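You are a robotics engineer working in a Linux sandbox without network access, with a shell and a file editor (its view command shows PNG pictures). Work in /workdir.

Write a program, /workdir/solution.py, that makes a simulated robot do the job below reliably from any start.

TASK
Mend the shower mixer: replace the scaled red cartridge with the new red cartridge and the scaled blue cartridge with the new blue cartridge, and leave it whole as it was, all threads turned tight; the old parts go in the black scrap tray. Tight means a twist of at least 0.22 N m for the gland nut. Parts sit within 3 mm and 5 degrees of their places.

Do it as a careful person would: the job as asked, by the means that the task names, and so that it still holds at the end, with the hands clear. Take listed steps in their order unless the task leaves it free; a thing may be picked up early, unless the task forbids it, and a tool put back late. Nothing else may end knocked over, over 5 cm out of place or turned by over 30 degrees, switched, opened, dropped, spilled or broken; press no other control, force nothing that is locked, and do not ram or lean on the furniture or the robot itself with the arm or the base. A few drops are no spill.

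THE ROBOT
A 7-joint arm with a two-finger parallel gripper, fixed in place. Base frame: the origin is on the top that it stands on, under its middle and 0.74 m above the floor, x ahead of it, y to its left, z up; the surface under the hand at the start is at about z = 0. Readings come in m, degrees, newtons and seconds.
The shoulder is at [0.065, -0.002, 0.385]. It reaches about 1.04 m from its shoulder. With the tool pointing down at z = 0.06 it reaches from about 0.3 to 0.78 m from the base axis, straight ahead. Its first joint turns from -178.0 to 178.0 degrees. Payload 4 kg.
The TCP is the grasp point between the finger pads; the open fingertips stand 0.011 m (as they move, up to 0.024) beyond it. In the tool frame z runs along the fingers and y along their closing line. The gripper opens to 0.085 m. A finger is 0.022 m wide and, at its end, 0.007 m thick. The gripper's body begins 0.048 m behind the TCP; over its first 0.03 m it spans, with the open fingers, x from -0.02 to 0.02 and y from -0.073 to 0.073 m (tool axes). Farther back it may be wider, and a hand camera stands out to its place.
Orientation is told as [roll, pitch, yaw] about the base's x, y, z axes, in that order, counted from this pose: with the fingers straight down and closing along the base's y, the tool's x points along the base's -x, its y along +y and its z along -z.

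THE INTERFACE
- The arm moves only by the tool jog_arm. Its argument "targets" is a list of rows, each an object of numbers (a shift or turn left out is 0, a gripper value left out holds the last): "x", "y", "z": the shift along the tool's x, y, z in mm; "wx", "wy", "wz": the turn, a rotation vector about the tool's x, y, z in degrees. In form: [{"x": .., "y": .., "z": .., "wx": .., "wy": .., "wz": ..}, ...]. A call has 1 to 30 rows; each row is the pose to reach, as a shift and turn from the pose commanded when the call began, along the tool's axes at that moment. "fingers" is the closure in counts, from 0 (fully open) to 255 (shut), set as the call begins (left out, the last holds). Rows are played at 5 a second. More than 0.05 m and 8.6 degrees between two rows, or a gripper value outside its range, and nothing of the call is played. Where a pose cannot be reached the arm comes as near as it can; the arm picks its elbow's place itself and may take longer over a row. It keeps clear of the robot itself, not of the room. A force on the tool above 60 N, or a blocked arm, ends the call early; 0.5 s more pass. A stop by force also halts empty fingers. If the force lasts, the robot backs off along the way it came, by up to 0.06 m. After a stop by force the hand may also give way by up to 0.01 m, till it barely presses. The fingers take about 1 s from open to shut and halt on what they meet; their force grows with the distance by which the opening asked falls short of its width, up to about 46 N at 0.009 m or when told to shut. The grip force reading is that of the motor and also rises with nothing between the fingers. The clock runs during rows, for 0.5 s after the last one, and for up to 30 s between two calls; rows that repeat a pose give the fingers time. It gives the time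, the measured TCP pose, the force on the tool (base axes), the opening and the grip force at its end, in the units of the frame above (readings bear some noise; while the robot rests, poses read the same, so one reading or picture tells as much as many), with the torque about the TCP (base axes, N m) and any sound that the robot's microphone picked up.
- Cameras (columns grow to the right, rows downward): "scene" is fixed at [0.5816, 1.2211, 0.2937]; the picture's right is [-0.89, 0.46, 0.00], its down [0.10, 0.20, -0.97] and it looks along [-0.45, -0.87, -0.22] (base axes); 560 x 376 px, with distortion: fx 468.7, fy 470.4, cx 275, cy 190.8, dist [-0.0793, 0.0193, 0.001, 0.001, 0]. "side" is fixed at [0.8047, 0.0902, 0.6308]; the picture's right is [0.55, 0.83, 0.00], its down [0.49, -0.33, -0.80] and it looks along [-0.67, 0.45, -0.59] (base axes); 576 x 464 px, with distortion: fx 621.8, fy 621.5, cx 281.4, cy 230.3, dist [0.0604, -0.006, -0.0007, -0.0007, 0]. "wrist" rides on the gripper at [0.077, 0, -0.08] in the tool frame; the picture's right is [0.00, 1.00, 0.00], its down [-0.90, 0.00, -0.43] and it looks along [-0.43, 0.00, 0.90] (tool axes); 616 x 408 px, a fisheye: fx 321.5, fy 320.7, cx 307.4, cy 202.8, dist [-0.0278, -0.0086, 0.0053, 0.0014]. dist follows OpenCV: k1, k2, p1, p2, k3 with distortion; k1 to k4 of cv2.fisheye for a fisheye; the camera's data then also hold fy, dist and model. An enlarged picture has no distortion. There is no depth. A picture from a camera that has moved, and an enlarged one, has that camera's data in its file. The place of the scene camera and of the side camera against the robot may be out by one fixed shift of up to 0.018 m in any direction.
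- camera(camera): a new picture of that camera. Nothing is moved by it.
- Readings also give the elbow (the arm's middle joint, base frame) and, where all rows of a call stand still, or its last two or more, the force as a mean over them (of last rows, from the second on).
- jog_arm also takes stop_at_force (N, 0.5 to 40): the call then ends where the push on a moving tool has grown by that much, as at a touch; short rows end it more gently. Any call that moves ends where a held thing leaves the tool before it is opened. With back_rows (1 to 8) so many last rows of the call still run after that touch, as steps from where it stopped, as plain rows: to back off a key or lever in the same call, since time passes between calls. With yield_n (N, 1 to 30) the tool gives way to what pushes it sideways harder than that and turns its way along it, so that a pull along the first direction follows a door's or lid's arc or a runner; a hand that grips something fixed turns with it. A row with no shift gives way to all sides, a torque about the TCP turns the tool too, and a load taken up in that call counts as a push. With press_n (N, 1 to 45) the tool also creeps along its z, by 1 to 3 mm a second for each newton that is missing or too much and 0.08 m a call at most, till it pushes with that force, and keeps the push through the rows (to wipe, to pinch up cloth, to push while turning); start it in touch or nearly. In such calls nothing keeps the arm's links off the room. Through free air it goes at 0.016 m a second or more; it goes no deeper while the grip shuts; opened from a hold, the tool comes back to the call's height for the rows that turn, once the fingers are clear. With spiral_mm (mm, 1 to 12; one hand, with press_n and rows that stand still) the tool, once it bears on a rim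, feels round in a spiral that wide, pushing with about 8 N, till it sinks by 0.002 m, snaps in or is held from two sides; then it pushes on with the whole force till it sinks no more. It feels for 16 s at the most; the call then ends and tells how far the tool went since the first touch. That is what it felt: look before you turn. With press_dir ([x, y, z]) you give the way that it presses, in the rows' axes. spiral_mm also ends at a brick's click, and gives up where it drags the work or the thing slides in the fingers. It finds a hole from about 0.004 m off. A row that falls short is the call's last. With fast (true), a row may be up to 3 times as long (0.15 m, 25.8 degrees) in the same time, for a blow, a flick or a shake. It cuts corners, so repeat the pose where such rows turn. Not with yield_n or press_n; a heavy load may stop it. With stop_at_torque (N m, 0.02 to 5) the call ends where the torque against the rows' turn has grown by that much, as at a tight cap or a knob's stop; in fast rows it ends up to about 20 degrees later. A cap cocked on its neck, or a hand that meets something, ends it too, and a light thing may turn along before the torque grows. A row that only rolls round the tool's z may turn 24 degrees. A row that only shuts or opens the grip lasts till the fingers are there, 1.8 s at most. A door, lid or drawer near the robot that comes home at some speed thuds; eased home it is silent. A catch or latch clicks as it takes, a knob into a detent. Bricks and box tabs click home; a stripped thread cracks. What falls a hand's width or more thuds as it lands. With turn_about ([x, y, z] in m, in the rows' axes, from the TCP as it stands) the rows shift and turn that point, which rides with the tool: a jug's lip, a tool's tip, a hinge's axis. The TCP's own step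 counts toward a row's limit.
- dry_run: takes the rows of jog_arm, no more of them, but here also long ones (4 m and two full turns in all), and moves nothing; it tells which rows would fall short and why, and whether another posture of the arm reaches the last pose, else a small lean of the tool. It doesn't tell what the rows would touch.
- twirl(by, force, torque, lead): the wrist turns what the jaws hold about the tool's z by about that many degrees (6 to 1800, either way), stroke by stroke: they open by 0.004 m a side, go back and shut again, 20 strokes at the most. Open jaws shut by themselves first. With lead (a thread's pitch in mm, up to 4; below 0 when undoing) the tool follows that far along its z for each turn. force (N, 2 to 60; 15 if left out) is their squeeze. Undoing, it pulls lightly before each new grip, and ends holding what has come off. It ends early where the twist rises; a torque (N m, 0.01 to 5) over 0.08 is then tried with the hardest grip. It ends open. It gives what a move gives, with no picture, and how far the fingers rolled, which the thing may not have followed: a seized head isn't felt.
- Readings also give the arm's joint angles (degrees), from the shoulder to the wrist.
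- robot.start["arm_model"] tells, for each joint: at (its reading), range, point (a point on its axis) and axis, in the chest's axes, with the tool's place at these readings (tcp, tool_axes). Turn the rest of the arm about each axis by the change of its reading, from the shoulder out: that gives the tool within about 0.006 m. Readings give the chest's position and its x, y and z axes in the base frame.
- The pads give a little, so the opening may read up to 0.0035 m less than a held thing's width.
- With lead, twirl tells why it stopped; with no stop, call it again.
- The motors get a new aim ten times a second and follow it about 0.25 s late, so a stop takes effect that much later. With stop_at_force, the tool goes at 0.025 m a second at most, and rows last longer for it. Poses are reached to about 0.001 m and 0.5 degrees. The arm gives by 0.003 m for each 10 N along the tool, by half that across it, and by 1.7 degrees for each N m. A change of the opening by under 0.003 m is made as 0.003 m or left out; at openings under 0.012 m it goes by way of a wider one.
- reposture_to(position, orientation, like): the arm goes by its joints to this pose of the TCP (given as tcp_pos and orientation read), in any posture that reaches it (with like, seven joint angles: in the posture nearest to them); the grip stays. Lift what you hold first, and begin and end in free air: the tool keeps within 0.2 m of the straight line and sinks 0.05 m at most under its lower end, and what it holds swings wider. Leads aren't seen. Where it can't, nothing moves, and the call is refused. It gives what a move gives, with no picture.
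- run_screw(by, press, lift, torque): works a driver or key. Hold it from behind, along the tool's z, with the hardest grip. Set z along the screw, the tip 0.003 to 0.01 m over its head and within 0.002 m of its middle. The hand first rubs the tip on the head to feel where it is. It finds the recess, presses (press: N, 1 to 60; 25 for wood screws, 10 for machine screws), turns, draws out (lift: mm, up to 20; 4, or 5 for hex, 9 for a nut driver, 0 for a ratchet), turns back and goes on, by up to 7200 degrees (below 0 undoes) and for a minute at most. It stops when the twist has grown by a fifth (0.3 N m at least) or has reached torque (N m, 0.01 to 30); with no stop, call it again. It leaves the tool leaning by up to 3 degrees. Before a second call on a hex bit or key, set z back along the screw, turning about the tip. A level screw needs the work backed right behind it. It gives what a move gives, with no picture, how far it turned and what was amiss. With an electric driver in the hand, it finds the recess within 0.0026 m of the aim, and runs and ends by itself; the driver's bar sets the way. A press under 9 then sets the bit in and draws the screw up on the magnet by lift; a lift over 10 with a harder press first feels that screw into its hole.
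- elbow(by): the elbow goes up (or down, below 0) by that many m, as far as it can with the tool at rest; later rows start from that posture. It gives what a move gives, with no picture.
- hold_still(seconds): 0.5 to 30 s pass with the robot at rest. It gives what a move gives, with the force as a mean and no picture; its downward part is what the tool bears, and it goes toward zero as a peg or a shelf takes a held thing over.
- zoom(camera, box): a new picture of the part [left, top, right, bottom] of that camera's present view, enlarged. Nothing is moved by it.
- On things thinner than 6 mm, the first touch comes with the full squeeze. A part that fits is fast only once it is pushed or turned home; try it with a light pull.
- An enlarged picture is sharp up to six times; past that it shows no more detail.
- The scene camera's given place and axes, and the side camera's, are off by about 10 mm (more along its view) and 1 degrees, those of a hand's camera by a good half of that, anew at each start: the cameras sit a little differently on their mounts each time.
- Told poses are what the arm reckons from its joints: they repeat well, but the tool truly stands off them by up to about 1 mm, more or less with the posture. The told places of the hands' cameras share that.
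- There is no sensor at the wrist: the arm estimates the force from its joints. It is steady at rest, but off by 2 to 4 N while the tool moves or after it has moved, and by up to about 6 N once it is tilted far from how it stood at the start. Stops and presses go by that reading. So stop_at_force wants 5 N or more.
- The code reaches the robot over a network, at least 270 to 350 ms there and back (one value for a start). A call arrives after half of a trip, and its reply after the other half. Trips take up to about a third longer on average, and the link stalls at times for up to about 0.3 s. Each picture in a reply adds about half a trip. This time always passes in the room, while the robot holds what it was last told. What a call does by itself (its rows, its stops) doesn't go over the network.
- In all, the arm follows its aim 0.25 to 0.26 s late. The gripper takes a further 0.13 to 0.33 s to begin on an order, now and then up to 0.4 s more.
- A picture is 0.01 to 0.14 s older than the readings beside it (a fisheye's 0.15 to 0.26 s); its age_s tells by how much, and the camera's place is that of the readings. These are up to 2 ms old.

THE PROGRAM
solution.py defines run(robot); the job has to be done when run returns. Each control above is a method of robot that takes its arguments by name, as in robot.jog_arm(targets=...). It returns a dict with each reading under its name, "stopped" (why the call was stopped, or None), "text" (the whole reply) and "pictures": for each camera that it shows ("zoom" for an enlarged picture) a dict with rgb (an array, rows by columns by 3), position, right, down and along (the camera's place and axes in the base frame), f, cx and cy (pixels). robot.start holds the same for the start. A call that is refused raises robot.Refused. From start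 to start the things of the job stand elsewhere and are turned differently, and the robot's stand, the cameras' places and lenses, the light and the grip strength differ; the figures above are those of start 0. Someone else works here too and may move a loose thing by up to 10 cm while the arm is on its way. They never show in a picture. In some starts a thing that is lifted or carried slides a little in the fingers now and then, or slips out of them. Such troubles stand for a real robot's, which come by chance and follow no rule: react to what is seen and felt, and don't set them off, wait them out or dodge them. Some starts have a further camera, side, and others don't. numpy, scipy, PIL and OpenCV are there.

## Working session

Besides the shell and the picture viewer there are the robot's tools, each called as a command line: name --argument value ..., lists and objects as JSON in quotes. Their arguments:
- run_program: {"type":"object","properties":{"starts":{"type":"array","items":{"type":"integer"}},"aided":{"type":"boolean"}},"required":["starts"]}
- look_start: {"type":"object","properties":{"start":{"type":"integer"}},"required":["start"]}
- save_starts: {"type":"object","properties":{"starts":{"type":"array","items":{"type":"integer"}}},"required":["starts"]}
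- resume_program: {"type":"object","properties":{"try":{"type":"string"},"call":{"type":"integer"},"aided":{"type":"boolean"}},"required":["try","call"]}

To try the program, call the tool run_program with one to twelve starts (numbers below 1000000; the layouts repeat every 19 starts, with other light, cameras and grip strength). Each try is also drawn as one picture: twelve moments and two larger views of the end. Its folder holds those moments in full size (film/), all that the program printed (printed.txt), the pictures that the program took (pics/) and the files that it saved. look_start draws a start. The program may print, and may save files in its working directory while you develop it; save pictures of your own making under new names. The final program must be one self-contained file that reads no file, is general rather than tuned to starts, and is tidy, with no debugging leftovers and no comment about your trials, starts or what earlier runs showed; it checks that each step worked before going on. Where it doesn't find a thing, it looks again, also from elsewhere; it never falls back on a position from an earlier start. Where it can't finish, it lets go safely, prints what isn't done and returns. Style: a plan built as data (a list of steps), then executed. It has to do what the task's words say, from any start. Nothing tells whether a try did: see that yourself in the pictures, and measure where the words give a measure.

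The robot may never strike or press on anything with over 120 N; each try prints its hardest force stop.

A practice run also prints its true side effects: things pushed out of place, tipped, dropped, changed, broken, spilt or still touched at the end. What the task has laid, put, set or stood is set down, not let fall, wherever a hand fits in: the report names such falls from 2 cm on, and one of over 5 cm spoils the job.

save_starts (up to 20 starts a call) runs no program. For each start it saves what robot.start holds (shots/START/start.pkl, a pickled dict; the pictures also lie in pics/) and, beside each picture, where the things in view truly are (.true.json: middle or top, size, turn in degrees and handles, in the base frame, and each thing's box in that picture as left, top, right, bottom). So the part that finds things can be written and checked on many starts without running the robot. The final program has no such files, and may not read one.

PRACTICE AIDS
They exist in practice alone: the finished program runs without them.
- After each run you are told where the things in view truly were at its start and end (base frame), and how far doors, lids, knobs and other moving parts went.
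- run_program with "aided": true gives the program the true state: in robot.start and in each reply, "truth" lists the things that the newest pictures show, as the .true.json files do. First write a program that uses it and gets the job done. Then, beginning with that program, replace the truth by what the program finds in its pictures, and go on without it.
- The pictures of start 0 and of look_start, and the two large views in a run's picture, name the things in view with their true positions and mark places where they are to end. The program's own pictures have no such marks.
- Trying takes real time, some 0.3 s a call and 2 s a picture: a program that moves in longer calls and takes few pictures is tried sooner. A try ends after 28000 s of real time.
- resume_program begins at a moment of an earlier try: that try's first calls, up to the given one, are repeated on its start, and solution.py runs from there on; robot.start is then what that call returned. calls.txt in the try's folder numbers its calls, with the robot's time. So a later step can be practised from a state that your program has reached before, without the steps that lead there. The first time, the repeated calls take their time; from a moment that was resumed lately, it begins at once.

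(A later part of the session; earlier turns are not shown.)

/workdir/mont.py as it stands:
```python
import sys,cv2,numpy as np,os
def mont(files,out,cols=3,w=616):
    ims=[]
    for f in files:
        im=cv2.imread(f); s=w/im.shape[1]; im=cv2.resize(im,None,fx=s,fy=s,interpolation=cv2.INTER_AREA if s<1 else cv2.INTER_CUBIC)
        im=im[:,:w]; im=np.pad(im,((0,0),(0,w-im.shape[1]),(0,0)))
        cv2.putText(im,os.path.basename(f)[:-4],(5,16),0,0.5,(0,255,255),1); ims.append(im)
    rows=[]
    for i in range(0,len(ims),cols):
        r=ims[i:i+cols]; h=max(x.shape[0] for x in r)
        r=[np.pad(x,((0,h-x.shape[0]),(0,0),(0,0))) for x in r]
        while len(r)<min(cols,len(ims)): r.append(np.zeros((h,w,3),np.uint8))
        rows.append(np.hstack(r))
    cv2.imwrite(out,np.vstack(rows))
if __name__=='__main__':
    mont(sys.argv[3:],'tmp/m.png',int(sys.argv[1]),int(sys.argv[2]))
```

```bash
cd /workdir; cut -c1-250 runs/005_start0/printed.txt | grep -v '^[a-z ]*: ' | head -32 | sed 's/STOP None//'; python3 mont.py 4 462 $(ls runs/005_start0/pics/*.png | tail -11)
```

```text
over t 105.0 p [0.3614, 0.548, 0.1397] o [0.3, 0.1, 93.5] F [-0.3, 2.8, -1.2] T [-0.36, -0.1, -0.19] gap 0.056 gf 44.3 q7 175.7  {'out of reach, approached as far as the arm can': 'row 5 (row 5: joint 7 at its end (1 is at the shoulder); sho
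low t 106.3 p [0.3791, 0.5472, 0.082] o [-0.2, 0.0, 91.1] F [0.8, -1.0, -2.5] T [0.15, -0.04, -0.17] gap 0.056 gf 44.7 q7 175.4  {'out of reach, approached as far as the arm can': 'row 2 (row 2: joint 7 at its end (1 is at the shoulder); sho
down t 113.5 p [0.3893, 0.5461, 0.0336] o [-0.3, 0.0, 89.7] F [-1.3, -1.2, -0.3] T [0.1, -0.24, -0.17] gap 0.056 gf 44.1 q7 175.7  {'out of reach, approached as far as the arm can': 'row 7 (row 7: joint 7 at its end (1 is at the shoulder); s
tcp_pos: [0.3893, 0.5461, 0.0336]
finger_gap: 0.056
grasp_force: 44.1
out of reach, approached as far as the arm can: row 7 (row 7: joint 7 at its end (1 is at the shoulder); short by 0.003 m and 1.0 degrees)
joints allow a turn about the tool's z of: [350.0, 0.0]
grip 0 t 115.2 p [0.3892, 0.5461, 0.0336] o [-0.3, 0.0, 89.2] F [0.0, -1.8, 1.1] T [0.11, -0.05, -0.16] gap 0.0848 gf 0.0 q7 175.2  {'mean force': [-0.06, -1.59, 0.69]}
     {'name': 'cover plate', 'centre': [0.393, 0.546, 0.005], 'size': [0.19, 0.056, 0.01], 'yaw': 90.0, 'tilt': 0, 'foot_top_z': [0.0, 0.01]}
up t 117.0 p [0.3906, 0.5464, 0.0757] o [-0.3, -0.1, 89.2] F [0.4, 3.4, -1.7] T [-0.51, 0.01, -0.23] gap 0.0848 gf 0.1 q7 175.3  {'out of reach, approached as far as the arm can': 'row 2 (row 2: joint 7 at its end (1 is at the shoulder); sho
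above t 119.7 p [0.2191, 0.4856, 0.161] o [0.1, -0.1, 22.8] F [0.9, 1.2, -1.5] T [-0.11, -0.07, -0.11] gap 0.0848 gf 0.0 q7 75.9  {}
grip 75 t 121.9 p [0.2195, 0.4856, 0.1605] o [0.0, 0.1, 22.9] F [0.6, 1.4, -1.2] T [-0.14, -0.1, -0.11] gap 0.06 gf 0.1 q7 76.2  {'mean force': [0.58, 1.39, -1.24]}
at t 123.3 p [0.2198, 0.4861, 0.074] o [0.0, 0.2, 22.9] F [-0.1, -0.8, -0.1] T [0.23, -0.16, -0.19] gap 0.06 gf 0.0 q7 76.1  {}
grip 255 t 126.3 p [0.2195, 0.4864, 0.0746] o [0.1, 0.1, 22.9] F [0.2, -0.3, -0.1] T [-0.11, -0.18, -0.09] gap 0.0388 gf 44.7 q7 76.1  {'mean force': [-0.11, -0.52, -0.25]}
     {'name': 'gland nut', 'centre': [0.22, 0.486, 0.06], 'size': [0.039, 0.045, 0.022], 'yaw': 113.0, 'tilt': 0, 'foot_top_z': [0.049, 0.071]}
     {'name': 'gland nut', 'centre': [0.181, 0.578, 0.06], 'size': [0.039, 0.045, 0.022], 'yaw': 113.0, 'tilt': 0, 'foot_top_z': [0.049, 0.071]}
turn t 128.5 p [0.2196, 0.4864, 0.0746] o [0.1, 0.1, 28.0] F [0.0, 2.5, 0.1] T [-0.13, -0.24, -0.23] gap 0.0388 gf 44.7 q7 81.1  {'mean force': [0.62, 1.56, -0.26]}
turn t 130.1 p [0.2196, 0.4864, 0.0746] o [0.1, 0.1, 32.9] F [-0.1, 1.9, -1.0] T [-0.12, -0.21, -0.17] gap 0.0388 gf 45.3 q7 86.1  {'mean force': [0.83, 2.17, -0.91]}
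turn t 131.8 p [0.2197, 0.4864, 0.0746] o [0.1, 0.1, 37.9] F [0.1, 0.9, 0.6] T [0.34, -0.12, -0.13] gap 0.0388 gf 45.1 q7 91.0  {'mean force': [0.62, 1.34, 0.46]}
turn t 133.4 p [0.2197, 0.4865, 0.0747] o [0.1, 0.1, 43.2] F [1.0, 0.9, 1.0] T [0.19, 0.09, -0.24] gap 0.0388 gf 44.5 q7 96.3  {'mean force': [0.36, 1.29, 1.19]}
turn t 135.1 p [0.2197, 0.4865, 0.0747] o [0.0, 0.1, 47.8] F [0.6, 0.3, 1.9] T [-0.28, 0.31, -0.11] gap 0.0388 gf 44.9 q7 100.9  {'mean force': [0.13, 0.99, 1.23]}
turn t 136.7 p [0.2197, 0.4865, 0.0747] o [0.0, 0.1, 53.0] F [3.6, -0.9, 1.1] T [0.19, 0.8, -0.14] gap 0.0388 gf 44.8 q7 106.1  {'mean force': [1.8, 0.5, -0.69]}
     {'name': 'shower mixer body', 'centre': [0.2, 0.532, 0.03], 'size': [0.24, 0.1, 0.06], 'yaw': 113.0, 'tilt': 0, 'foot_top_z': [0.0, 0.06]}
     {'name': 'gland nut', 'centre': [0.22, 0.486, 0.06], 'size': [0.039, 0.045, 0.022], 'yaw': 143.0, 'tilt': 0, 'foot_top_z': [0.049, 0.071]}
     {'name': 'gland nut', 'centre': [0.181, 0.578, 0.06], 'size': [0.039, 0.045, 0.022], 'yaw': 113.0, 'tilt': 0, 'foot_top_z': [0.049, 0.071]}
twirl t 211.7 p [0.2194, 0.488, 0.0787] o [-0.2, 0.5, 53.3] F [-0.1, 1.0, 0.1] T [0.08, -0.15, -0.19] gap 0.0584 gf 0.1 q7 115.4  {'mean force': [-0.17, 1.03, 0.11], 'fingers rolled': -720.0, 'strokes': 5}
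     {'name': 'gland nut', 'centre': [0.219, 0.487, 0.064], 'size': [0.039, 0.045, 0.022], 'yaw': 143.0, 'tilt': 0, 'foot_top_z': [0.053, 0.075]}
     {'name': 'gland nut', 'centre': [0.18, 0.579, 0.06], 'size': [0.039, 0.045, 0.022], 'yaw': 113.0, 'tilt': 0, 'foot_top_z': [0.049, 0.071]}
twirl t 282.9 p [0.2224, 0.4888, 0.0815] o [-0.1, -0.5, -66.6] F [-0.7, 0.8, -0.7] T [-0.19, -0.06, -0.18] gap 0.0584 gf 0.0 q7 18.9 STOP it turns too hard, or the strokes slip, at about 1.56 N m {'mean force': [-1.07, 0.74, -0.61], 'fingers rolled':
     {'name': 'gland nut', 'centre': [0.221, 0.488, 0.066], 'size': [0.039, 0.045, 0.022], 'yaw': -157.0, 'tilt': 0, 'foot_top_z': [0.055, 0.077]}
     {'name': 'gland nut', 'centre': [0.15, 0.558, 0.06], 'size': [0.039, 0.045, 0.022], 'yaw': 135.0, 'tilt': 0, 'foot_top_z': [0.049, 0.071]}
```

View /workdir/tmp/m.png

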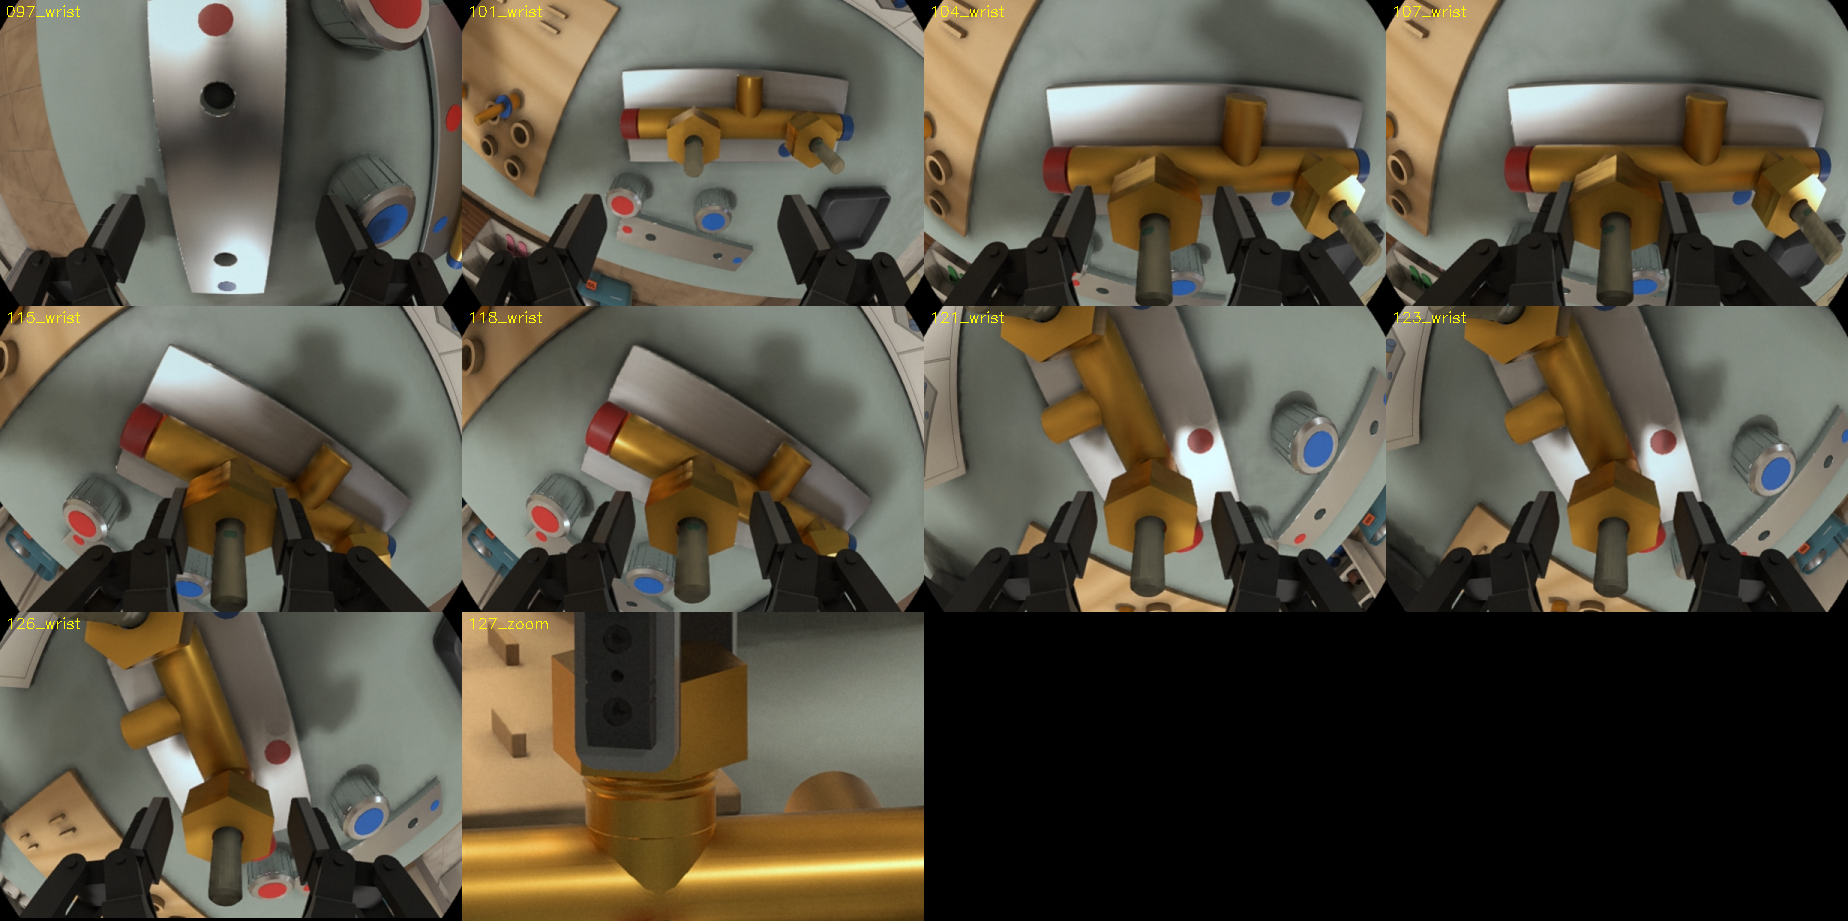

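```bash
cd /workdir; grep -n twirl runs/005_start0/calls.txt; cat > lib0.py <<'EOF'
import numpy as np, cv2
from scipy.spatial.transform import Rotation as Rot
R0=np.diag([-1.,1,-1])
CAM={'scene':{"position": [0.5816, 1.2211, 0.2937], "right": [-0.8884, 0.459, 0.0], "down": [0.1027, 0.1989, -0.9746], "along": [-0.4474, -0.8659, -0.2238], "f": 468.7, "cx": 275.0, "cy": 190.8},'side':{"position": [0.8047, 0.0902, 0.6308], "right": [0.5543, 0.8323, 0.0], "down": [0.4941, -0.329, -0.8047], "along": [-0.6698, 0.446, -0.5937], "f": 621.8, "cx": 281.4, "cy": 230.3}}
def down(yaw): return Rot.from_euler('z',yaw,degrees=True).as_matrix()@R0
class A:
    def __init__(s,robot):
        s.r=robot; s.truth=robot.start.get('truth')
        s.take(robot.start if 'tcp_pos' in robot.start else robot.hold_still(seconds=.5)); s.sync()
    def sync(s): s.cp=s.p.copy(); s.cR=s.R.copy()
    def take(s,r):
        s.last=r
        s.p=np.array(r['tcp_pos']); s.R=Rot.from_euler('xyz',r['orientation'],degrees=True).as_matrix()@R0
        return r
    def log(s,tag):
        r=s.last
        ex={k:v for k,v in r.items() if k not in('stopped','text','t','tcp_pos','orientation','force','torque','finger_gap','grasp_force','joint angles','elbow',"joints allow a turn about the tool's z of",'chest position','chest axes','truth','pictures','mean force') and not k.startswith('stopped')}
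        print(tag,r['t'],'p',r['tcp_pos'],'e',np.round((s.p-s.cp)*1000,1),'o',r['orientation'],'F',r['force'],'T',r['torque'],'gap',r['finger_gap'],r['grasp_force'],'q7',r['joint angles'][6],(r['stopped'] or '')[:70],ex or '')
    def go(s,p=None,R=None,step=0.04,ang=8,tag=None,hold=0,**kw):
        p=s.cp if p is None else np.array(p); R=s.cR if R is None else R
        d=s.cR.T@(p-s.cp); w=Rot.from_matrix(s.cR.T@R).as_rotvec(degrees=True)
        return s.jog(d,w,step,ang,tag,hold,**kw)
    def jog(s,d,w,step=0.04,ang=8,tag=None,hold=0,**kw):
        d=np.array(d,float); w=np.array(w,float)
        n=int(max(1,np.ceil(np.linalg.norm(d)/step),np.ceil(np.linalg.norm(w)/ang))); n=min(n,30-hold)
        rows=[dict(zip(('x','y','z','wx','wy','wz'),map(float,np.r_[d*1000,w]*i/n))) for i in range(1,n+1)]
        rows+=rows[-1:]*hold
        r=s.take(s.r.jog_arm(targets=rows,**kw))
        if 'press_n' in kw or 'yield_n' in kw or any('out of reach' in k for k in r): s.sync()
        elif r['stopped']:
            if np.linalg.norm(w)>1:
                wm=Rot.from_matrix(s.cR.T@s.R).as_rotvec(degrees=True); wm=((wm@w/np.linalg.norm(w)+20)%360-20); f=wm/np.linalg.norm(w)
            else: f=(s.cR.T@(s.p-s.cp))@d/(d@d)
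            s.cp=s.cp+s.cR@d*f; s.cR=s.cR@Rot.from_rotvec(w*f,degrees=True).as_matrix()
        else:
            s.cp=s.cp+s.cR@d; s.cR=s.cR@Rot.from_rotvec(w,degrees=True).as_matrix()
        if tag: s.log(tag)
        return r
    def rel(s,d,**kw): return s.go(s.cp+np.array(d),**kw)
    def grip(s,mm,tag='grip'):
        c=int(np.clip(round((85-mm)/85*255),0,255))
        s.take(s.r.jog_arm(targets=[{}],fingers=c))
        if tag: s.log(tag+' %d'%c)
    def pic(s,cam='wrist'):
        r=s.r.camera(camera=cam); s.truth=r.get('truth'); return r['pictures'][cam]
    def zoomat(s,cam,P,half):
        c=CAM[cam]
        v=np.array([c['right'],c['down'],c['along']])@(np.array(P)-c['position'])
        u=c['f']*v[:2]/v[2]+[c['cx'],c['cy']]; h=half/v[2]*c['f']
        r=s.r.zoom(camera=cam,box=[int(u[0]-h),int(u[1]-h*.7),int(u[0]+h),int(u[1]+h*.7)]); s.truth=r.get('truth'); return r['pictures']['zoom']
    def show(s,*names):
        print('    ',[(t['name'][:12],t.get('centre'),t.get('yaw'),t.get('tilt')) for t in s.truth or [] if any(n in t['name'] for n in names)])
EOF
cat lib0.py > solution.py; cat >> solution.py <<'EOF'
def run(robot):
    a=A(robot)
    h=np.array([0.2193,0.4868])
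    a.log('start')
    a.go([*h,0.0785],down(-7),tag='go')
    a.jog([0,0,0],[0,0,180],ang=20,tag='back')
    a.grip(0)
    for k in range(5):
        a.jog([0,0,-.002/6],[0,0,-60],ang=15,tag='turn',hold=1)
    a.pic(); a.show('nut','body')
    a.grip(56)
    a.jog([0,0,0],[0,0,300],ang=20,tag='back')
    a.grip(0)
    for k in range(12):
        a.jog([0,0,-.002/18],[0,0,-20],ang=10,tag='turn',hold=1)
        if k%3==2: a.zoomat('scene',[*h,.06],.05); a.show('nut','body')
        if abs(a.last['torque'][2])>.8: break
    for k in range(4):
        a.jog([0,0,-.0015],[0,0,0],tag='pull',hold=1)
    a.zoomat('scene',[*h,.06],.05); a.show('nut','body')
EOF
```

```text
94:94 211.7 s twirl
96:96 282.9 s twirl
98:98 297.5 s twirl
100:100 312.4 s twirl
```

resume_program --try "runs/005_start0" --call 94 --aided true

```text
start 0: the program ran to its end; ended at 264 s after 33 calls; force stops 0; side effects: mixer nut1 is still touched; picture: runs/006_start0/film.png
truly, at the start (base frame, m): shower mixer body middle [0.2, 0.532, 0.03], turned 113.0 degrees; new red cartridge middle [0.293, 0.158, 0.043], turned -48.0 degrees; new blue cartridge middle [0.274, 0.277, 0.043], turned 155.0 degrees; cover plate middle [0.2, 0.532, 0.076], turned 113.0 degrees; gland nut middle [0.22, 0.486, 0.06], turned 113.0 degrees; red topped handle middle [0.22, 0.486, 0.101], turned 113.0 degrees; gland nut middle [0.181, 0.578, 0.06], turned 113.0 degrees; blue topped handle middle [0.181, 0.578, 0.101], turned 113.0 degrees; black scrap tray top [0.269, 0.758, 0.004], turned 109.0 degrees; cartridge board middle [0.255, 0.239, 0.01], turned 77.0 degrees; mixer leaflet middle [-0.071, 0.587, 0.133], turned 101.0 degrees
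truly, at the end (base frame, m): shower mixer body middle [0.2, 0.533, 0.03], turned 113.0 degrees; new red cartridge middle [0.293, 0.158, 0.043], turned -48.0 degrees; new blue cartridge middle [0.274, 0.277, 0.043], turned 155.0 degrees; cover plate middle [0.389, 0.547, 0.005], turned 89.0 degrees; gland nut middle [0.219, 0.486, 0.072], turned -37.0 degrees; red topped handle middle [0.331, 0.449, 0.018], turned 113.0 degrees; gland nut middle [0.181, 0.579, 0.06], turned 113.0 degrees; blue topped handle middle [0.312, 0.549, 0.018], turned 113.0 degrees; scaled red cartridge middle [0.22, 0.487, 0.075], turned 113.0 degrees; scaled blue cartridge middle [0.181, 0.579, 0.075], turned 113.0 degrees; black scrap tray top [0.269, 0.758, 0.004], turned 109.0 degrees; cartridge board middle [0.255, 0.239, 0.01], turned 77.0 degrees; scrap tray middle [0.269, 0.758, 0.014], turned 109.0 degrees; mixer leaflet middle [-0.071, 0.587, 0.133], turned 101.0 degrees
.0, 0)]
turn 244.7 p [0.2192, 0.4871, 0.0808] e [-0.1  0.3  0.2] o [0.0, 0.2, -106.7] F [0.5, 2.0, -0.8] T [-0.38, -0.04, -0.09] gap 0.0388 45.6 q7 3.5  
turn 246.2 p [0.2192, 0.4872, 0.0808] e [-0.1  0.4  0.1] o [0.0, 0.1, -86.7] F [1.1, 2.7, 1.2] T [-0.21, 0.08, 0.0] gap 0.0388 45.9 q7 19.0  
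turn 247.6 p [0.2192, 0.4872, 0.0808] e [-0.1  0.4 -0. ] o [-0.1, -0.2, -67.1] F [1.0, 1.5, -0.3] T [0.03, -0.1, -0.04] gap 0.0388 45.6 q7 33.0  
     [('shower mixer', [0.2, 0.533, 0.03], 113.0, 0), ('gland nut', [0.22, 0.487, 0.066], -157.0, 0), ('gland nut', [0.181, 0.579, 0.06], 113.0, 0)]
turn 249.6 p [0.2191, 0.4871, 0.0808] e [-0.2  0.3 -0.1] o [0.1, 0.1, -46.9] F [-0.4, 1.9, -1.1] T [-0.06, -0.15, 0.11] gap 0.0388 46.0 q7 47.6  
turn 251.1 p [0.219, 0.4872, 0.0808] e [-0.3  0.4 -0.3] o [0.1, 0.1, -26.9] F [-0.8, 0.7, 0.7] T [-0.09, -0.24, -0.03] gap 0.0388 45.6 q7 62.2  
turn 252.6 p [0.219, 0.4873, 0.0808] e [-0.3  0.5 -0.4] o [0.1, 0.0, -7.1] F [0.0, -0.6, -0.4] T [0.15, -0.21, -0.09] gap 0.0388 45.3 q7 77.0  
     [('shower mixer', [0.2, 0.533, 0.03], 113.0, 0), ('gland nut', [0.219, 0.487, 0.066], -97.0, 0), ('gland nut', [0.181, 0.579, 0.06], 113.0, 0)]
turn 254.6 p [0.2192, 0.4871, 0.0809] e [-0.1  0.3 -0.4] o [0.1, -0.1, 13.1] F [-1.3, 1.9, 0.3] T [-0.03, -0.38, -0.04] gap 0.0388 45.1 q7 93.4  
turn 256.1 p [0.2193, 0.487, 0.0808] e [ 0.   0.2 -0.6] o [0.1, -0.2, 32.9] F [0.2, 0.5, 1.5] T [-0.13, -0.25, -0.01] gap 0.0388 46.0 q7 109.0  
turn 257.6 p [0.2192, 0.4871, 0.0809] e [-0.1  0.3 -0.6] o [-0.1, 0.2, 53.0] F [-0.1, 2.2, -1.9] T [-0.11, -0.06, 0.02] gap 0.0388 45.8 q7 125.8  
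     [('shower mixer', [0.2, 0.533, 0.03], 113.0, 0), ('gland nut', [0.22, 0.487, 0.066], -37.0, 0), ('gland nut', [0.181, 0.579, 0.06], 113.0, 0)]
pull 259.4 p [0.2193, 0.4872, 0.0826] e [ 0.   0.4 -0.4] o [-0.1, 0.2, 52.9] F [-0.3, 2.5, -4.2] T [-0.17, -0.08, -0.01] gap 0.0388 46.2 q7 125.9  
pull 260.7 p [0.2193, 0.4873, 0.0841] e [ 0.   0.5 -0.4] o [-0.1, 0.2, 52.9] F [0.6, 1.9, -2.8] T [-0.25, 0.02, -0.08] gap 0.0388 46.1 q7 125.9  
pull 262.0 p [0.2191, 0.4871, 0.0856] e [-0.2  0.3 -0.4] o [-0.1, 0.2, 52.9] F [-1.1, 1.8, -2.1] T [-0.26, -0.23, -0.14] gap 0.0388 46.5 q7 126.0  
pull 263.3 p [0.2192, 0.4868, 0.0872] e [-0.1  0.  -0.3] o [-0.1, 0.2, 52.9] F [-1.3, 2.6, -2.3] T [-0.41, -0.26, -0.11] gap 0.0388 45.6 q7 126.1  
     [('shower mixer', [0.2, 0.533, 0.03], 113.0, 0), ('gland nut', [0.219, 0.486, 0.072], -37.0, 0), ('gland nut', [0.181, 0.579, 0.06], 113.0, 0)]
```

```bash
cd /workdir; d=$(ls -d runs/* | tail -1); cut -c1-250 $d/printed.txt;  python3 mont.py 3 462 $(ls $d/pics/*.png | tail -6)
```

```text
start 211.9 p [0.2196, 0.4874, 0.0787] e [0. 0. 0.] o [0.2, -0.9, 53.6] F [-1.4, 3.8, 0.1] T [-0.37, -0.28, -0.11] gap 0.0584 0.0 q7 114.1  {'fingers rolled': -720.0, 'strokes': 5, 'arm_model': {'at': [65.01, 21.15, -6.46, 93.64, 2.56, 65.28, 107.96]
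go 214.4 p [0.2194, 0.4865, 0.0788] e [ 0.1 -0.3  0.3] o [-0.1, -0.1, -6.9] F [0.5, 1.4, -1.3] T [-0.15, -0.09, -0.23] gap 0.0584 0.1 q7 60.9  
back 217.6 p [0.2194, 0.4869, 0.0784] e [ 0.1  0.1 -0.1] o [0.0, -0.1, 172.9] F [1.0, 1.2, 0.3] T [-0.06, -0.12, -0.08] gap 0.0584 0.1 q7 -62.9  
grip 255 220.0 p [0.2196, 0.4876, 0.0783] e [ 0.3  0.8 -0.2] o [-0.1, 0.0, 173.2] F [0.8, 3.4, 0.7] T [-0.08, -0.25, -0.05] gap 0.0388 45.0 q7 -62.8  
turn 221.9 p [0.2197, 0.4874, 0.0787] e [ 0.4  0.6 -0.1] o [0.0, 0.1, -127.1] F [1.6, 3.2, 0.2] T [0.12, 0.08, -0.2] gap 0.0388 45.2 q7 -19.6  
turn 223.8 p [0.2198, 0.4874, 0.0792] e [0.5 0.6 0. ] o [0.1, 0.1, -66.9] F [1.4, 3.0, 0.2] T [-0.16, -0.22, -0.07] gap 0.0388 44.8 q7 24.0  
turn 225.7 p [0.22, 0.4876, 0.0795] e [ 0.7  0.8 -0. ] o [0.2, 0.0, -6.8] F [1.4, 4.4, 0.8] T [-0.16, -0.13, -0.08] gap 0.0388 44.4 q7 70.2  
turn 227.7 p [0.2199, 0.4876, 0.0798] e [ 0.6  0.8 -0. ] o [0.1, -0.1, 53.3] F [2.4, 4.0, -0.2] T [-0.19, 0.0, -0.16] gap 0.0388 44.7 q7 116.3  
turn 229.7 p [0.2198, 0.4875, 0.0801] e [ 0.5  0.7 -0.1] o [0.0, -0.1, 113.1] F [2.5, 3.0, -0.9] T [-0.02, 0.14, -0.09] gap 0.0388 44.5 q7 166.8  
     [('shower mixer', [0.2, 0.533, 0.03], 113.0, 0), ('gland nut', [0.22, 0.487, 0.066], 83.0, 0), ('gland nut', [0.181, 0.579, 0.06], 113.0, 0)]
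grip 87 231.7 p [0.2194, 0.4866, 0.0802] e [ 0.1 -0.2  0. ] o [0.0, -0.1, 113.2] F [1.9, 0.4, -0.6] T [0.01, 0.15, -0.09] gap 0.0564 0.0 q7 166.7  
back 236.7 p [0.2199, 0.4868, 0.0806] e [0.6 0.  0.4] o [-0.1, -0.1, 172.9] F [1.5, 0.2, -0.4] T [-0.05, 0.07, -0.01] gap 0.0564 0.1 q7 -54.9  
grip 255 238.3 p [0.2195, 0.4873, 0.0805] e [0.2 0.5 0.3] o [-0.2, -0.1, 173.2] F [1.6, 1.8, -0.5] T [0.0, 0.05, -0.04] gap 0.0388 46.0 q7 -54.8  
turn 239.8 p [0.2195, 0.4873, 0.0806] e [0.2 0.5 0.3] o [-0.2, 0.0, -167.2] F [2.3, 5.0, 1.1] T [-0.15, 0.12, -0.2] gap 0.0388 45.8 q7 -40.1  
turn 241.2 p [0.2194, 0.487, 0.0807] e [0.1 0.2 0.3] o [-0.3, 0.1, -147.1] F [1.5, 1.5, 0.3] T [0.28, 0.14, -0.14] gap 0.0388 45.6 q7 -25.3  
turn 242.7 p [0.2193, 0.4871, 0.0807] e [0.  0.3 0.2] o [-0.2, 0.0, -127.0] F [-0.8, 2.3, 0.4] T [-0.23, -0.17, -0.11] gap 0.0388 45.7 q7 -10.9  
     [('shower mixer', [0.2, 0.533, 0.03], 113.0, 0), ('gland nut', [0.22, 0.487, 0.066], 143.0, 0), ('gland nut', [0.181, 0.579, 0.06], 113.0, 0)]
turn 244.7 p [0.2192, 0.4871, 0.0808] e [-0.1  0.3  0.2] o [0.0, 0.2, -106.7] F [0.5, 2.0, -0.8] T [-0.38, -0.04, -0.09] gap 0.0388 45.6 q7 3.5  
turn 246.2 p [0.2192, 0.4872, 0.0808] e [-0.1  0.4  0.1] o [0.0, 0.1, -86.7] F [1.1, 2.7, 1.2] T [-0.21, 0.08, 0.0] gap 0.0388 45.9 q7 19.0  
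turn 247.6 p [0.2192, 0.4872, 0.0808] e [-0.1  0.4 -0. ] o [-0.1, -0.2, -67.1] F [1.0, 1.5, -0.3] T [0.03, -0.1, -0.04] gap 0.0388 45.6 q7 33.0  
     [('shower mixer', [0.2, 0.533, 0.03], 113.0, 0), ('gland nut', [0.22, 0.487, 0.066], -157.0, 0), ('gland nut', [0.181, 0.579, 0.06], 113.0, 0)]
turn 249.6 p [0.2191, 0.4871, 0.0808] e [-0.2  0.3 -0.1] o [0.1, 0.1, -46.9] F [-0.4, 1.9, -1.1] T [-0.06, -0.15, 0.11] gap 0.0388 46.0 q7 47.6  
turn 251.1 p [0.219, 0.4872, 0.0808] e [-0.3  0.4 -0.3] o [0.1, 0.1, -26.9] F [-0.8, 0.7, 0.7] T [-0.09, -0.24, -0.03] gap 0.0388 45.6 q7 62.2  
turn 252.6 p [0.219, 0.4873, 0.0808] e [-0.3  0.5 -0.4] o [0.1, 0.0, -7.1] F [0.0, -0.6, -0.4] T [0.15, -0.21, -0.09] gap 0.0388 45.3 q7 77.0  
     [('shower mixer', [0.2, 0.533, 0.03], 113.0, 0), ('gland nut', [0.219, 0.487, 0.066], -97.0, 0), ('gland nut', [0.181, 0.579, 0.06], 113.0, 0)]
turn 254.6 p [0.2192, 0.4871, 0.0809] e [-0.1  0.3 -0.4] o [0.1, -0.1, 13.1] F [-1.3, 1.9, 0.3] T [-0.03, -0.38, -0.04] gap 0.0388 45.1 q7 93.4  
turn 256.1 p [0.2193, 0.487, 0.0808] e [ 0.   0.2 -0.6] o [0.1, -0.2, 32.9] F [0.2, 0.5, 1.5] T [-0.13, -0.25, -0.01] gap 0.0388 46.0 q7 109.0  
turn 257.6 p [0.2192, 0.4871, 0.0809] e [-0.1  0.3 -0.6] o [-0.1, 0.2, 53.0] F [-0.1, 2.2, -1.9] T [-0.11, -0.06, 0.02] gap 0.0388 45.8 q7 125.8  
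     [('shower mixer', [0.2, 0.533, 0.03], 113.0, 0), ('gland nut', [0.22, 0.487, 0.066], -37.0, 0), ('gland nut', [0.181, 0.579, 0.06], 113.0, 0)]
pull 259.4 p [0.2193, 0.4872, 0.0826] e [ 0.   0.4 -0.4] o [-0.1, 0.2, 52.9] F [-0.3, 2.5, -4.2] T [-0.17, -0.08, -0.01] gap 0.0388 46.2 q7 125.9  
pull 260.7 p [0.2193, 0.4873, 0.0841] e [ 0.   0.5 -0.4] o [-0.1, 0.2, 52.9] F [0.6, 1.9, -2.8] T [-0.25, 0.02, -0.08] gap 0.0388 46.1 q7 125.9  
pull 262.0 p [0.2191, 0.4871, 0.0856] e [-0.2  0.3 -0.4] o [-0.1, 0.2, 52.9] F [-1.1, 1.8, -2.1] T [-0.26, -0.23, -0.14] gap 0.0388 46.5 q7 126.0  
pull 263.3 p [0.2192, 0.4868, 0.0872] e [-0.1  0.  -0.3] o [-0.1, 0.2, 52.9] F [-1.3, 2.6, -2.3] T [-0.41, -0.26, -0.11] gap 0.0388 45.6 q7 126.1  
     [('shower mixer', [0.2, 0.533, 0.03], 113.0, 0), ('gland nut', [0.219, 0.486, 0.072], -37.0, 0), ('gland nut', [0.181, 0.579, 0.06], 113.0, 0)]
```

```bash
cd /workdir; tail -3 runs/006_start0/calls.txt; ls -l --time-style=full-iso runs/00[456]_start0/{solution.py,calls.txt} | cut -c30-; sed -i 's/^        print(tag,/        P(tag,/; s/^        print(.    .,/        P("    ",/' lib0.py; cat >> lib0.py <<'EOF'
def P(*a):
    with open('log.txt','a') as f: print(*a,file=f)
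EOF
cat lib0.py > solution.py; cat >> solution.py <<'EOF'
def run(robot):
    import time
    a=A(robot)
    h=np.array([0.2195,0.4866])
    a.go([*h,0.15],step=.01,tag='up'); a.pic(); a.zoomat('scene',[*h,.09],.08); a.zoomat('side',[*h,.07],.05)
    q=[0.30,0.38]
    a.go([*q,0.15],down(0),tag='over')
    a.go([*q,0.035],tag='low')
    a.go([*q,0.015],step=.002,stop_at_force=6,tag='down')
    a.grip(60); a.pic(); a.show('nut')
    a.go([*q,0.15],tag='up'); a.pic()
    a.go([*h,0.15],down(23),tag='over'); a.pic()
    a.grip(35)
    a.go([*h,0.102],tag='at')
    a.grip(0); a.pic()
    for i in range(8):
        a.jog([0,0,-.0015],[0,0,0],tag='pull',hold=1)
    a.go([*h,0.15],step=.01,tag='up'); a.pic(); a.zoomat('scene',[*h,.09],.08); a.zoomat('side',[*h,.07],.05); a.show('scaled','body')
    a.go([*h,0.2],tag='up')
    T=np.array([0.262,0.745])
    a.go([*T,0.2],tag='over')
    a.go([*T,0.085],tag='low')
    a.go([*T,0.05],step=.002,stop_at_force=6,tag='down')
    a.grip(35); a.pic(); a.show('scaled')
    a.go([*T,0.2],tag='up'); a.pic()
    N=np.array([0.293,0.158])
    a.go([*h,0.2]); a.go([*N,0.15],down(0),tag='over'); a.pic()
    a.go([*N,0.07],tag='at')
    a.grip(0); a.pic()
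    a.go([*N,0.15],tag='up'); a.pic()
    a.go([*h,0.15],down(23),tag='over')
    a.go([*h,0.128],tag='over'); a.pic(); a.show('new red','body'); a.zoomat('scene',[*h,.07],.05)
    for i in range(16):
        a.jog([0,0,.002],[0,0,0],tag='push',hold=1)
        if a.last['force'][2]>25: break
    a.pic(); a.show('new red','body'); a.zoomat('scene',[*h,.07],.05)
EOF
```

```text
125 262.0 s jog_arm
126 263.3 s jog_arm
127 263.6 s zoom
 1970-01-01 00:00:00.000000000 +0000 runs/004_start0/calls.txt
 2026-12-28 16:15:21.636942459 +0000 runs/004_start0/solution.py
 1970-01-01 00:00:00.000000000 +0000 runs/005_start0/calls.txt
 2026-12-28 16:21:11.318004531 +0000 runs/005_start0/solution.py
 1970-01-01 00:00:00.000000000 +0000 runs/006_start0/calls.txt
 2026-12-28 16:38:27.279298371 +0000 runs/006_start0/solution.py
```

resume_program --try "runs/006_start0" --call 126 --aided true

```text
start 0: the program ran to its end; ended at 351 s after 67 calls; force stops 0; side effects: mixer red is still touched; mixer red old was dropped, not set down; picture: runs/007_start0/film.png
truly, at the start (base frame, m): shower mixer body middle [0.2, 0.532, 0.03], turned 113.0 degrees; new red cartridge middle [0.293, 0.158, 0.043], turned -48.0 degrees; new blue cartridge middle [0.274, 0.277, 0.043], turned 155.0 degrees; cover plate middle [0.2, 0.532, 0.076], turned 113.0 degrees; gland nut middle [0.22, 0.486, 0.06], turned 113.0 degrees; red topped handle middle [0.22, 0.486, 0.101], turned 113.0 degrees; gland nut middle [0.181, 0.578, 0.06], turned 113.0 degrees; blue topped handle middle [0.181, 0.578, 0.101], turned 113.0 degrees; black scrap tray top [0.269, 0.758, 0.004], turned 109.0 degrees; cartridge board middle [0.255, 0.239, 0.01], turned 77.0 degrees; mixer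 leaflet middle [-0.071, 0.587, 0.133], turned 101.0 degrees
truly, at the end (base frame, m): shower mixer body middle [0.2, 0.533, 0.03], turned 113.0 degrees; new red cartridge middle [0.22, 0.487, 0.075], turned -25.0 degrees; new blue cartridge middle [0.274, 0.277, 0.043], turned 155.0 degrees; cover plate middle [0.389, 0.547, 0.005], turned 89.0 degrees; gland nut middle [0.301, 0.379, 0.011], turned -90.0 degrees; red topped handle middle [0.331, 0.449, 0.018], turned 113.0 degrees; gland nut middle [0.181, 0.579, 0.06], turned 113.0 degrees; blue topped handle middle [0.312, 0.549, 0.018], turned 113.0 degrees; scaled red cartridge middle [0.3, 0.732, 0.016], turned 84.0 degrees; scaled blue cartridge middle [0.181, 0.579, 0.075], turned 113.0 degrees; black scrap tray top [0.27, 0.758, 0.004], turned 110.0 degrees; cartridge board middle [0.255, 0.239, 0.01], turned 77.0 degrees; scrap tray middle [0.27, 0.758, 0.014], turned 110.0 degrees; mixer leaflet middle [-0.071, 0.587, 0.133], turned 101.0 degrees
```

```bash
cd /workdir; d=$(ls -d runs/* | tail -1); ls $d; cut -c1-200 $d/log.txt;  python3 mont.py 5 370 $(ls $d/pics/*.png | tail -20)
```

```text
calls.txt
film
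film.png
log.txt
pics
printed.txt
solution.py
up 265.5 p [0.2196, 0.4858, 0.15] e [ 0.1 -0.8 -0. ] o [-0.1, 0.2, 52.9] F [0.7, -0.4, -4.3] T [0.19, -0.01, -0.14] gap 0.0388 45.6 q7 129.1  
over 269.4 p [0.3003, 0.3798, 0.1496] e [ 0.3 -0.2 -0.4] o [0.3, 0.2, 0.2] F [-0.3, 2.1, -0.6] T [-0.14, -0.07, -0.14] gap 0.0388 45.4 q7 96.5  
low 271.0 p [0.3001, 0.3799, 0.0342] e [ 0.1 -0.1 -0.8] o [0.3, 0.1, 0.4] F [-0.2, 1.4, -0.5] T [-0.19, -0.1, -0.07] gap 0.0388 45.8 q7 89.3  
down 273.3 p [0.3008, 0.38, 0.0259] e [0.8 0.  0. ] o [0.2, 0.2, 0.4] F [1.2, 2.0, 0.8] T [-0.28, 0.17, -0.03] gap 0.0388 45.6 q7 89.0 stopped in row 7: the force on the tool changed by as much as was
grip 75 274.8 p [0.3008, 0.3807, 0.0266] e [0.8 0.7 0.7] o [0.2, 0.2, 0.3] F [0.9, 2.6, 2.9] T [-0.17, 0.07, -0.04] gap 0.0604 0.1 q7 89.0  
     [('gland nut', [0.301, 0.379, 0.011], -90.0, 0), ('gland nut', [0.181, 0.579, 0.06], 113.0, 0)]
up 277.0 p [0.3001, 0.3792, 0.1505] e [ 0.1 -0.8  0.5] o [0.3, 0.1, 0.4] F [0.6, -0.1, -1.6] T [0.06, -0.02, -0.16] gap 0.0604 0.1 q7 95.4  
over 279.2 p [0.2195, 0.486, 0.1504] e [ 0.  -0.6  0.4] o [0.2, -0.3, 23.2] F [-0.9, 1.4, -0.1] T [-0.17, -0.22, -0.19] gap 0.0604 0.1 q7 103.2  
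grip 150 281.4 p [0.2193, 0.4858, 0.1503] e [-0.2 -0.8  0.3] o [0.2, -0.2, 23.1] F [-0.2, 2.2, 0.4] T [-0.26, -0.14, -0.18] gap 0.0352 0.1 q7 103.2  
at 282.8 p [0.2193, 0.4856, 0.1022] e [-0.2 -1.   0.2] o [0.2, -0.2, 23.1] F [1.0, 2.0, -0.5] T [-0.24, 0.1, 0.04] gap 0.0352 0.2 q7 101.6  
grip 255 284.6 p [0.2193, 0.4863, 0.1024] e [-0.2 -0.3  0.4] o [0.4, -0.2, 23.1] F [-0.6, 4.5, -0.3] T [-0.24, -0.03, 0.0] gap 0.012 45.6 q7 101.6  
pull 286.4 p [0.2193, 0.4864, 0.1029] e [-0.2 -0.2 -0.6] o [0.3, -0.2, 23.1] F [-0.4, 3.8, -1.5] T [-0.28, -0.05, 0.01] gap 0.012 45.9 q7 101.6  
pull 287.7 p [0.2194, 0.4863, 0.105] e [-0.1 -0.3  0. ] o [0.2, -0.2, 23.1] F [-0.1, 1.8, -0.5] T [-0.24, -0.05, -0.02] gap 0.012 45.7 q7 101.7  
pull 288.9 p [0.2194, 0.4865, 0.1067] e [-0.1 -0.1  0.2] o [0.2, -0.2, 23.1] F [0.2, 1.1, -1.5] T [-0.18, -0.07, 0.01] gap 0.012 45.1 q7 101.8  
pull 290.2 p [0.2193, 0.4864, 0.1082] e [-0.2 -0.2  0.2] o [0.2, -0.2, 23.1] F [0.8, 1.0, -2.3] T [-0.19, 0.03, -0.04] gap 0.012 45.5 q7 101.8  
pull 291.5 p [0.2194, 0.4864, 0.1096] e [-0.1 -0.2  0.1] o [0.2, -0.2, 23.1] F [0.0, 0.9, -2.2] T [-0.17, -0.12, -0.02] gap 0.012 45.8 q7 101.9  
pull 292.8 p [0.2193, 0.4863, 0.1112] e [-0.2 -0.3  0.2] o [0.2, -0.2, 23.1] F [-0.1, 1.8, -2.4] T [-0.23, -0.11, -0.01] gap 0.012 45.3 q7 102.0  
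pull 294.1 p [0.2195, 0.4866, 0.1127] e [0.  0.  0.2] o [0.2, -0.2, 23.1] F [0.2, 2.1, -1.7] T [-0.32, -0.01, -0.03] gap 0.012 46.0 q7 102.0  
pull 295.4 p [0.2192, 0.4863, 0.1147] e [-0.3 -0.3  0.7] o [0.2, -0.2, 23.1] F [0.4, 1.8, -0.9] T [-0.28, 0.05, -0.01] gap 0.012 45.3 q7 102.1  
up 297.1 p [0.2199, 0.4856, 0.1509] e [ 0.4 -1.   0.9] o [0.2, -0.2, 23.1] F [-1.2, 2.3, -2.1] T [-0.25, -0.24, -0.14] gap 0.012 45.8 q7 103.8  
     [('shower mixer', [0.2, 0.533, 0.03], 113.0, 0), ('scaled red c', [0.22, 0.486, 0.123], 113.0, 0), ('scaled blue ', [0.181, 0.579, 0.075], 113.0, 0)]
up 300.0 p [0.2194, 0.4857, 0.2005] e [-0.1 -0.9  0.5] o [0.2, -0.1, 23.1] F [0.9, -0.8, -2.7] T [0.17, 0.09, -0.14] gap 0.012 45.7 q7 106.0  
over 302.6 p [0.2542, 0.6997, 0.2011] e [0. 0. 0.] o [0.3, -0.2, 23.1] F [-0.6, -0.7, -0.6] T [0.26, -0.16, -0.01] gap 0.012 45.7 q7 128.0  {'out of reach, approached as far as the arm can': 'row 6 (r
low 304.0 p [0.2548, 0.7051, 0.1813] e [0. 0. 0.] o [0.7, -0.6, 23.1] F [3.4, 1.9, -1.6] T [-0.13, 0.35, -0.14] gap 0.012 45.9 q7 127.0  {'out of reach, approached as far as the arm can': 'row 1 (row 
down 306.3 p [0.2556, 0.7114, 0.1544] e [0. 0. 0.] o [1.1, -0.8, 23.1] F [2.2, 0.7, -0.4] T [0.01, 0.12, 0.0] gap 0.012 45.7 q7 127.9  {'out of reach, approached as far as the arm can': 'row 7 (row 7:
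grip 150 308.0 p [0.2554, 0.7114, 0.1546] e [-0.2  0.   0.2] o [1.1, -0.8, 23.1] F [2.2, 0.8, 0.4] T [0.0, 0.12, 0.0] gap 0.0356 0.0 q7 127.9  {'heard': 'thud'}
     [('scaled red c', [0.3, 0.732, 0.016], 84.0, 100), ('scaled blue ', [0.181, 0.579, 0.075], 113.0, 0)]
up 309.7 p [0.2557, 0.7121, 0.1574] e [0. 0. 0.] o [1.2, -0.9, 23.1] F [0.8, 0.4, -0.3] T [0.01, -0.12, -0.1] gap 0.0356 0.1 q7 128.2  {'out of reach, approached as far as the arm can': 'row 1 (row 1:
over 317.4 p [0.2939, 0.1588, 0.1495] e [ 0.9  0.8 -0.5] o [0.3, 0.0, 0.2] F [-1.5, 2.2, 0.3] T [-0.32, -0.36, -0.09] gap 0.0356 0.0 q7 118.2  
at 319.4 p [0.2937, 0.1587, 0.0696] e [ 0.7  0.7 -0.4] o [0.3, 0.2, 0.2] F [-0.2, 2.1, 0.1] T [-0.1, 0.02, 0.02] gap 0.0356 0.1 q7 111.0  
grip 255 321.2 p [0.2935, 0.1586, 0.0695] e [ 0.5  0.6 -0.5] o [0.3, 0.1, 0.2] F [0.4, 2.5, 0.5] T [-0.17, 0.11, -0.02] gap 0.012 45.7 q7 111.0  
up 323.2 p [0.294, 0.1584, 0.1501] e [1.  0.4 0.1] o [0.3, 0.0, 0.2] F [1.7, 0.6, -1.9] T [-0.01, 0.0, -0.13] gap 0.012 45.3 q7 119.1  
over 327.2 p [0.22, 0.4867, 0.1503] e [0.5 0.1 0.3] o [-0.1, 0.0, 22.9] F [0.9, 2.1, -2.1] T [-0.28, -0.13, 0.0] gap 0.012 45.7 q7 111.1  
over 328.3 p [0.2198, 0.4873, 0.1286] e [0.3 0.7 0.6] o [-0.1, -0.1, 22.9] F [-0.1, 0.6, -1.0] T [-0.1, -0.14, -0.09] gap 0.012 45.7 q7 110.2  
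     [('shower mixer', [0.2, 0.533, 0.03], 113.0, 0), ('new red cart', [0.22, 0.486, 0.101], -25.0, 0)]
push 330.6 p [0.22, 0.4868, 0.1262] e [0.5 0.2 0.2] o [-0.1, 0.0, 22.9] F [-0.9, 0.5, -1.6] T [-0.08, -0.29, -0.07] gap 0.012 45.8 q7 110.1  
push 331.9 p [0.22, 0.4866, 0.1244] e [0.5 0.  0.4] o [-0.1, 0.0, 22.9] F [1.5, 0.2, -0.3] T [-0.01, 0.07, -0.04] gap 0.012 45.8 q7 110.0  
push 333.2 p [0.2199, 0.4864, 0.1219] e [ 0.4 -0.2 -0.1] o [-0.1, 0.0, 22.9] F [1.5, -0.1, -0.8] T [0.04, 0.06, 0.07] gap 0.012 46.2 q7 109.9  
push 334.4 p [0.2199, 0.4865, 0.1197] e [ 0.4 -0.1 -0.3] o [-0.1, 0.0, 22.9] F [-0.1, 1.3, -0.1] T [-0.2, -0.21, 0.09] gap 0.012 45.9 q7 109.8  
push 335.7 p [0.2196, 0.4871, 0.1192] e [0.1 0.5 1.2] o [0.0, 0.0, 22.9] F [-0.6, 2.1, -0.4] T [-0.1, -0.19, 0.06] gap 0.012 45.8 q7 109.8  
push 337.0 p [0.2199, 0.487, 0.116] e [0.4 0.4 0. ] o [0.2, 0.2, 22.9] F [-1.5, 1.0, 0.5] T [0.14, 0.01, 0.13] gap 0.012 45.9 q7 109.9  
push 338.2 p [0.2198, 0.4871, 0.1143] e [0.3 0.5 0.3] o [0.0, 0.1, 22.9] F [-0.4, 0.9, 1.9] T [0.1, -0.11, 0.13] gap 0.012 46.3 q7 109.7  
push 339.5 p [0.2201, 0.4869, 0.1123] e [0.6 0.3 0.3] o [0.1, 0.2, 22.9] F [-0.1, 1.2, 0.4] T [0.19, 0.25, 0.07] gap 0.012 45.5 q7 109.8  
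push 340.8 p [0.2198, 0.4872, 0.1098] e [ 0.3  0.6 -0.2] o [0.0, 0.1, 22.9] F [0.2, 0.1, 0.9] T [0.23, 0.03, 0.06] gap 0.012 45.6 q7 109.5  
push 342.0 p [0.2199, 0.4868, 0.109] e [0.4 0.2 1. ] o [0.1, 0.2, 22.9] F [0.0, 1.3, 1.0] T [0.17, 0.22, 0.06] gap 0.012 46.5 q7 109.6  
push 343.3 p [0.2197, 0.487, 0.1062] e [0.2 0.4 0.2] o [0.0, 0.0, 22.9] F [-1.5, 2.2, -1.4] T [-0.03, -0.27, 0.06] gap 0.012 45.5 q7 109.3  
push 344.6 p [0.2199, 0.487, 0.1041] e [0.4 0.4 0.1] o [0.1, 0.1, 22.9] F [-2.3, 2.4, -0.8] T [-0.03, -0.12, 0.08] gap 0.012 46.3 q7 109.4  
push 345.8 p [0.2198, 0.4872, 0.1027] e [0.3 0.6 0.7] o [0.1, 0.1, 22.9] F [-2.6, 1.5, -0.7] T [0.06, -0.15, 0.08] gap 0.012 46.5 q7 109.3  
push 347.2 p [0.2199, 0.4871, 0.1015] e [0.4 0.5 1.5] o [0.0, 0.1, 22.9] F [-0.7, 1.9, 1.7] T [-0.23, -0.05, 0.07] gap 0.012 45.9 q7 109.2  
push 348.5 p [0.2199, 0.4873, 0.1015] e [0.4 0.7 3.5] o [0.0, 0.1, 22.9] F [-1.8, 1.4, 5.2] T [-0.27, -0.04, 0.08] gap 0.012 46.1 q7 109.2  
push 349.7 p [0.2199, 0.4873, 0.1015] e [0.4 0.7 5.5] o [0.1, 0.0, 22.9] F [-1.3, 1.3, 9.4] T [-0.35, 0.05, 0.02] gap 0.012 46.0 q7 109.1  
     [('shower mixer', [0.2, 0.533, 0.03], 113.0, 0), ('new red cart', [0.22, 0.487, 0.075], -25.0, 0)]
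```

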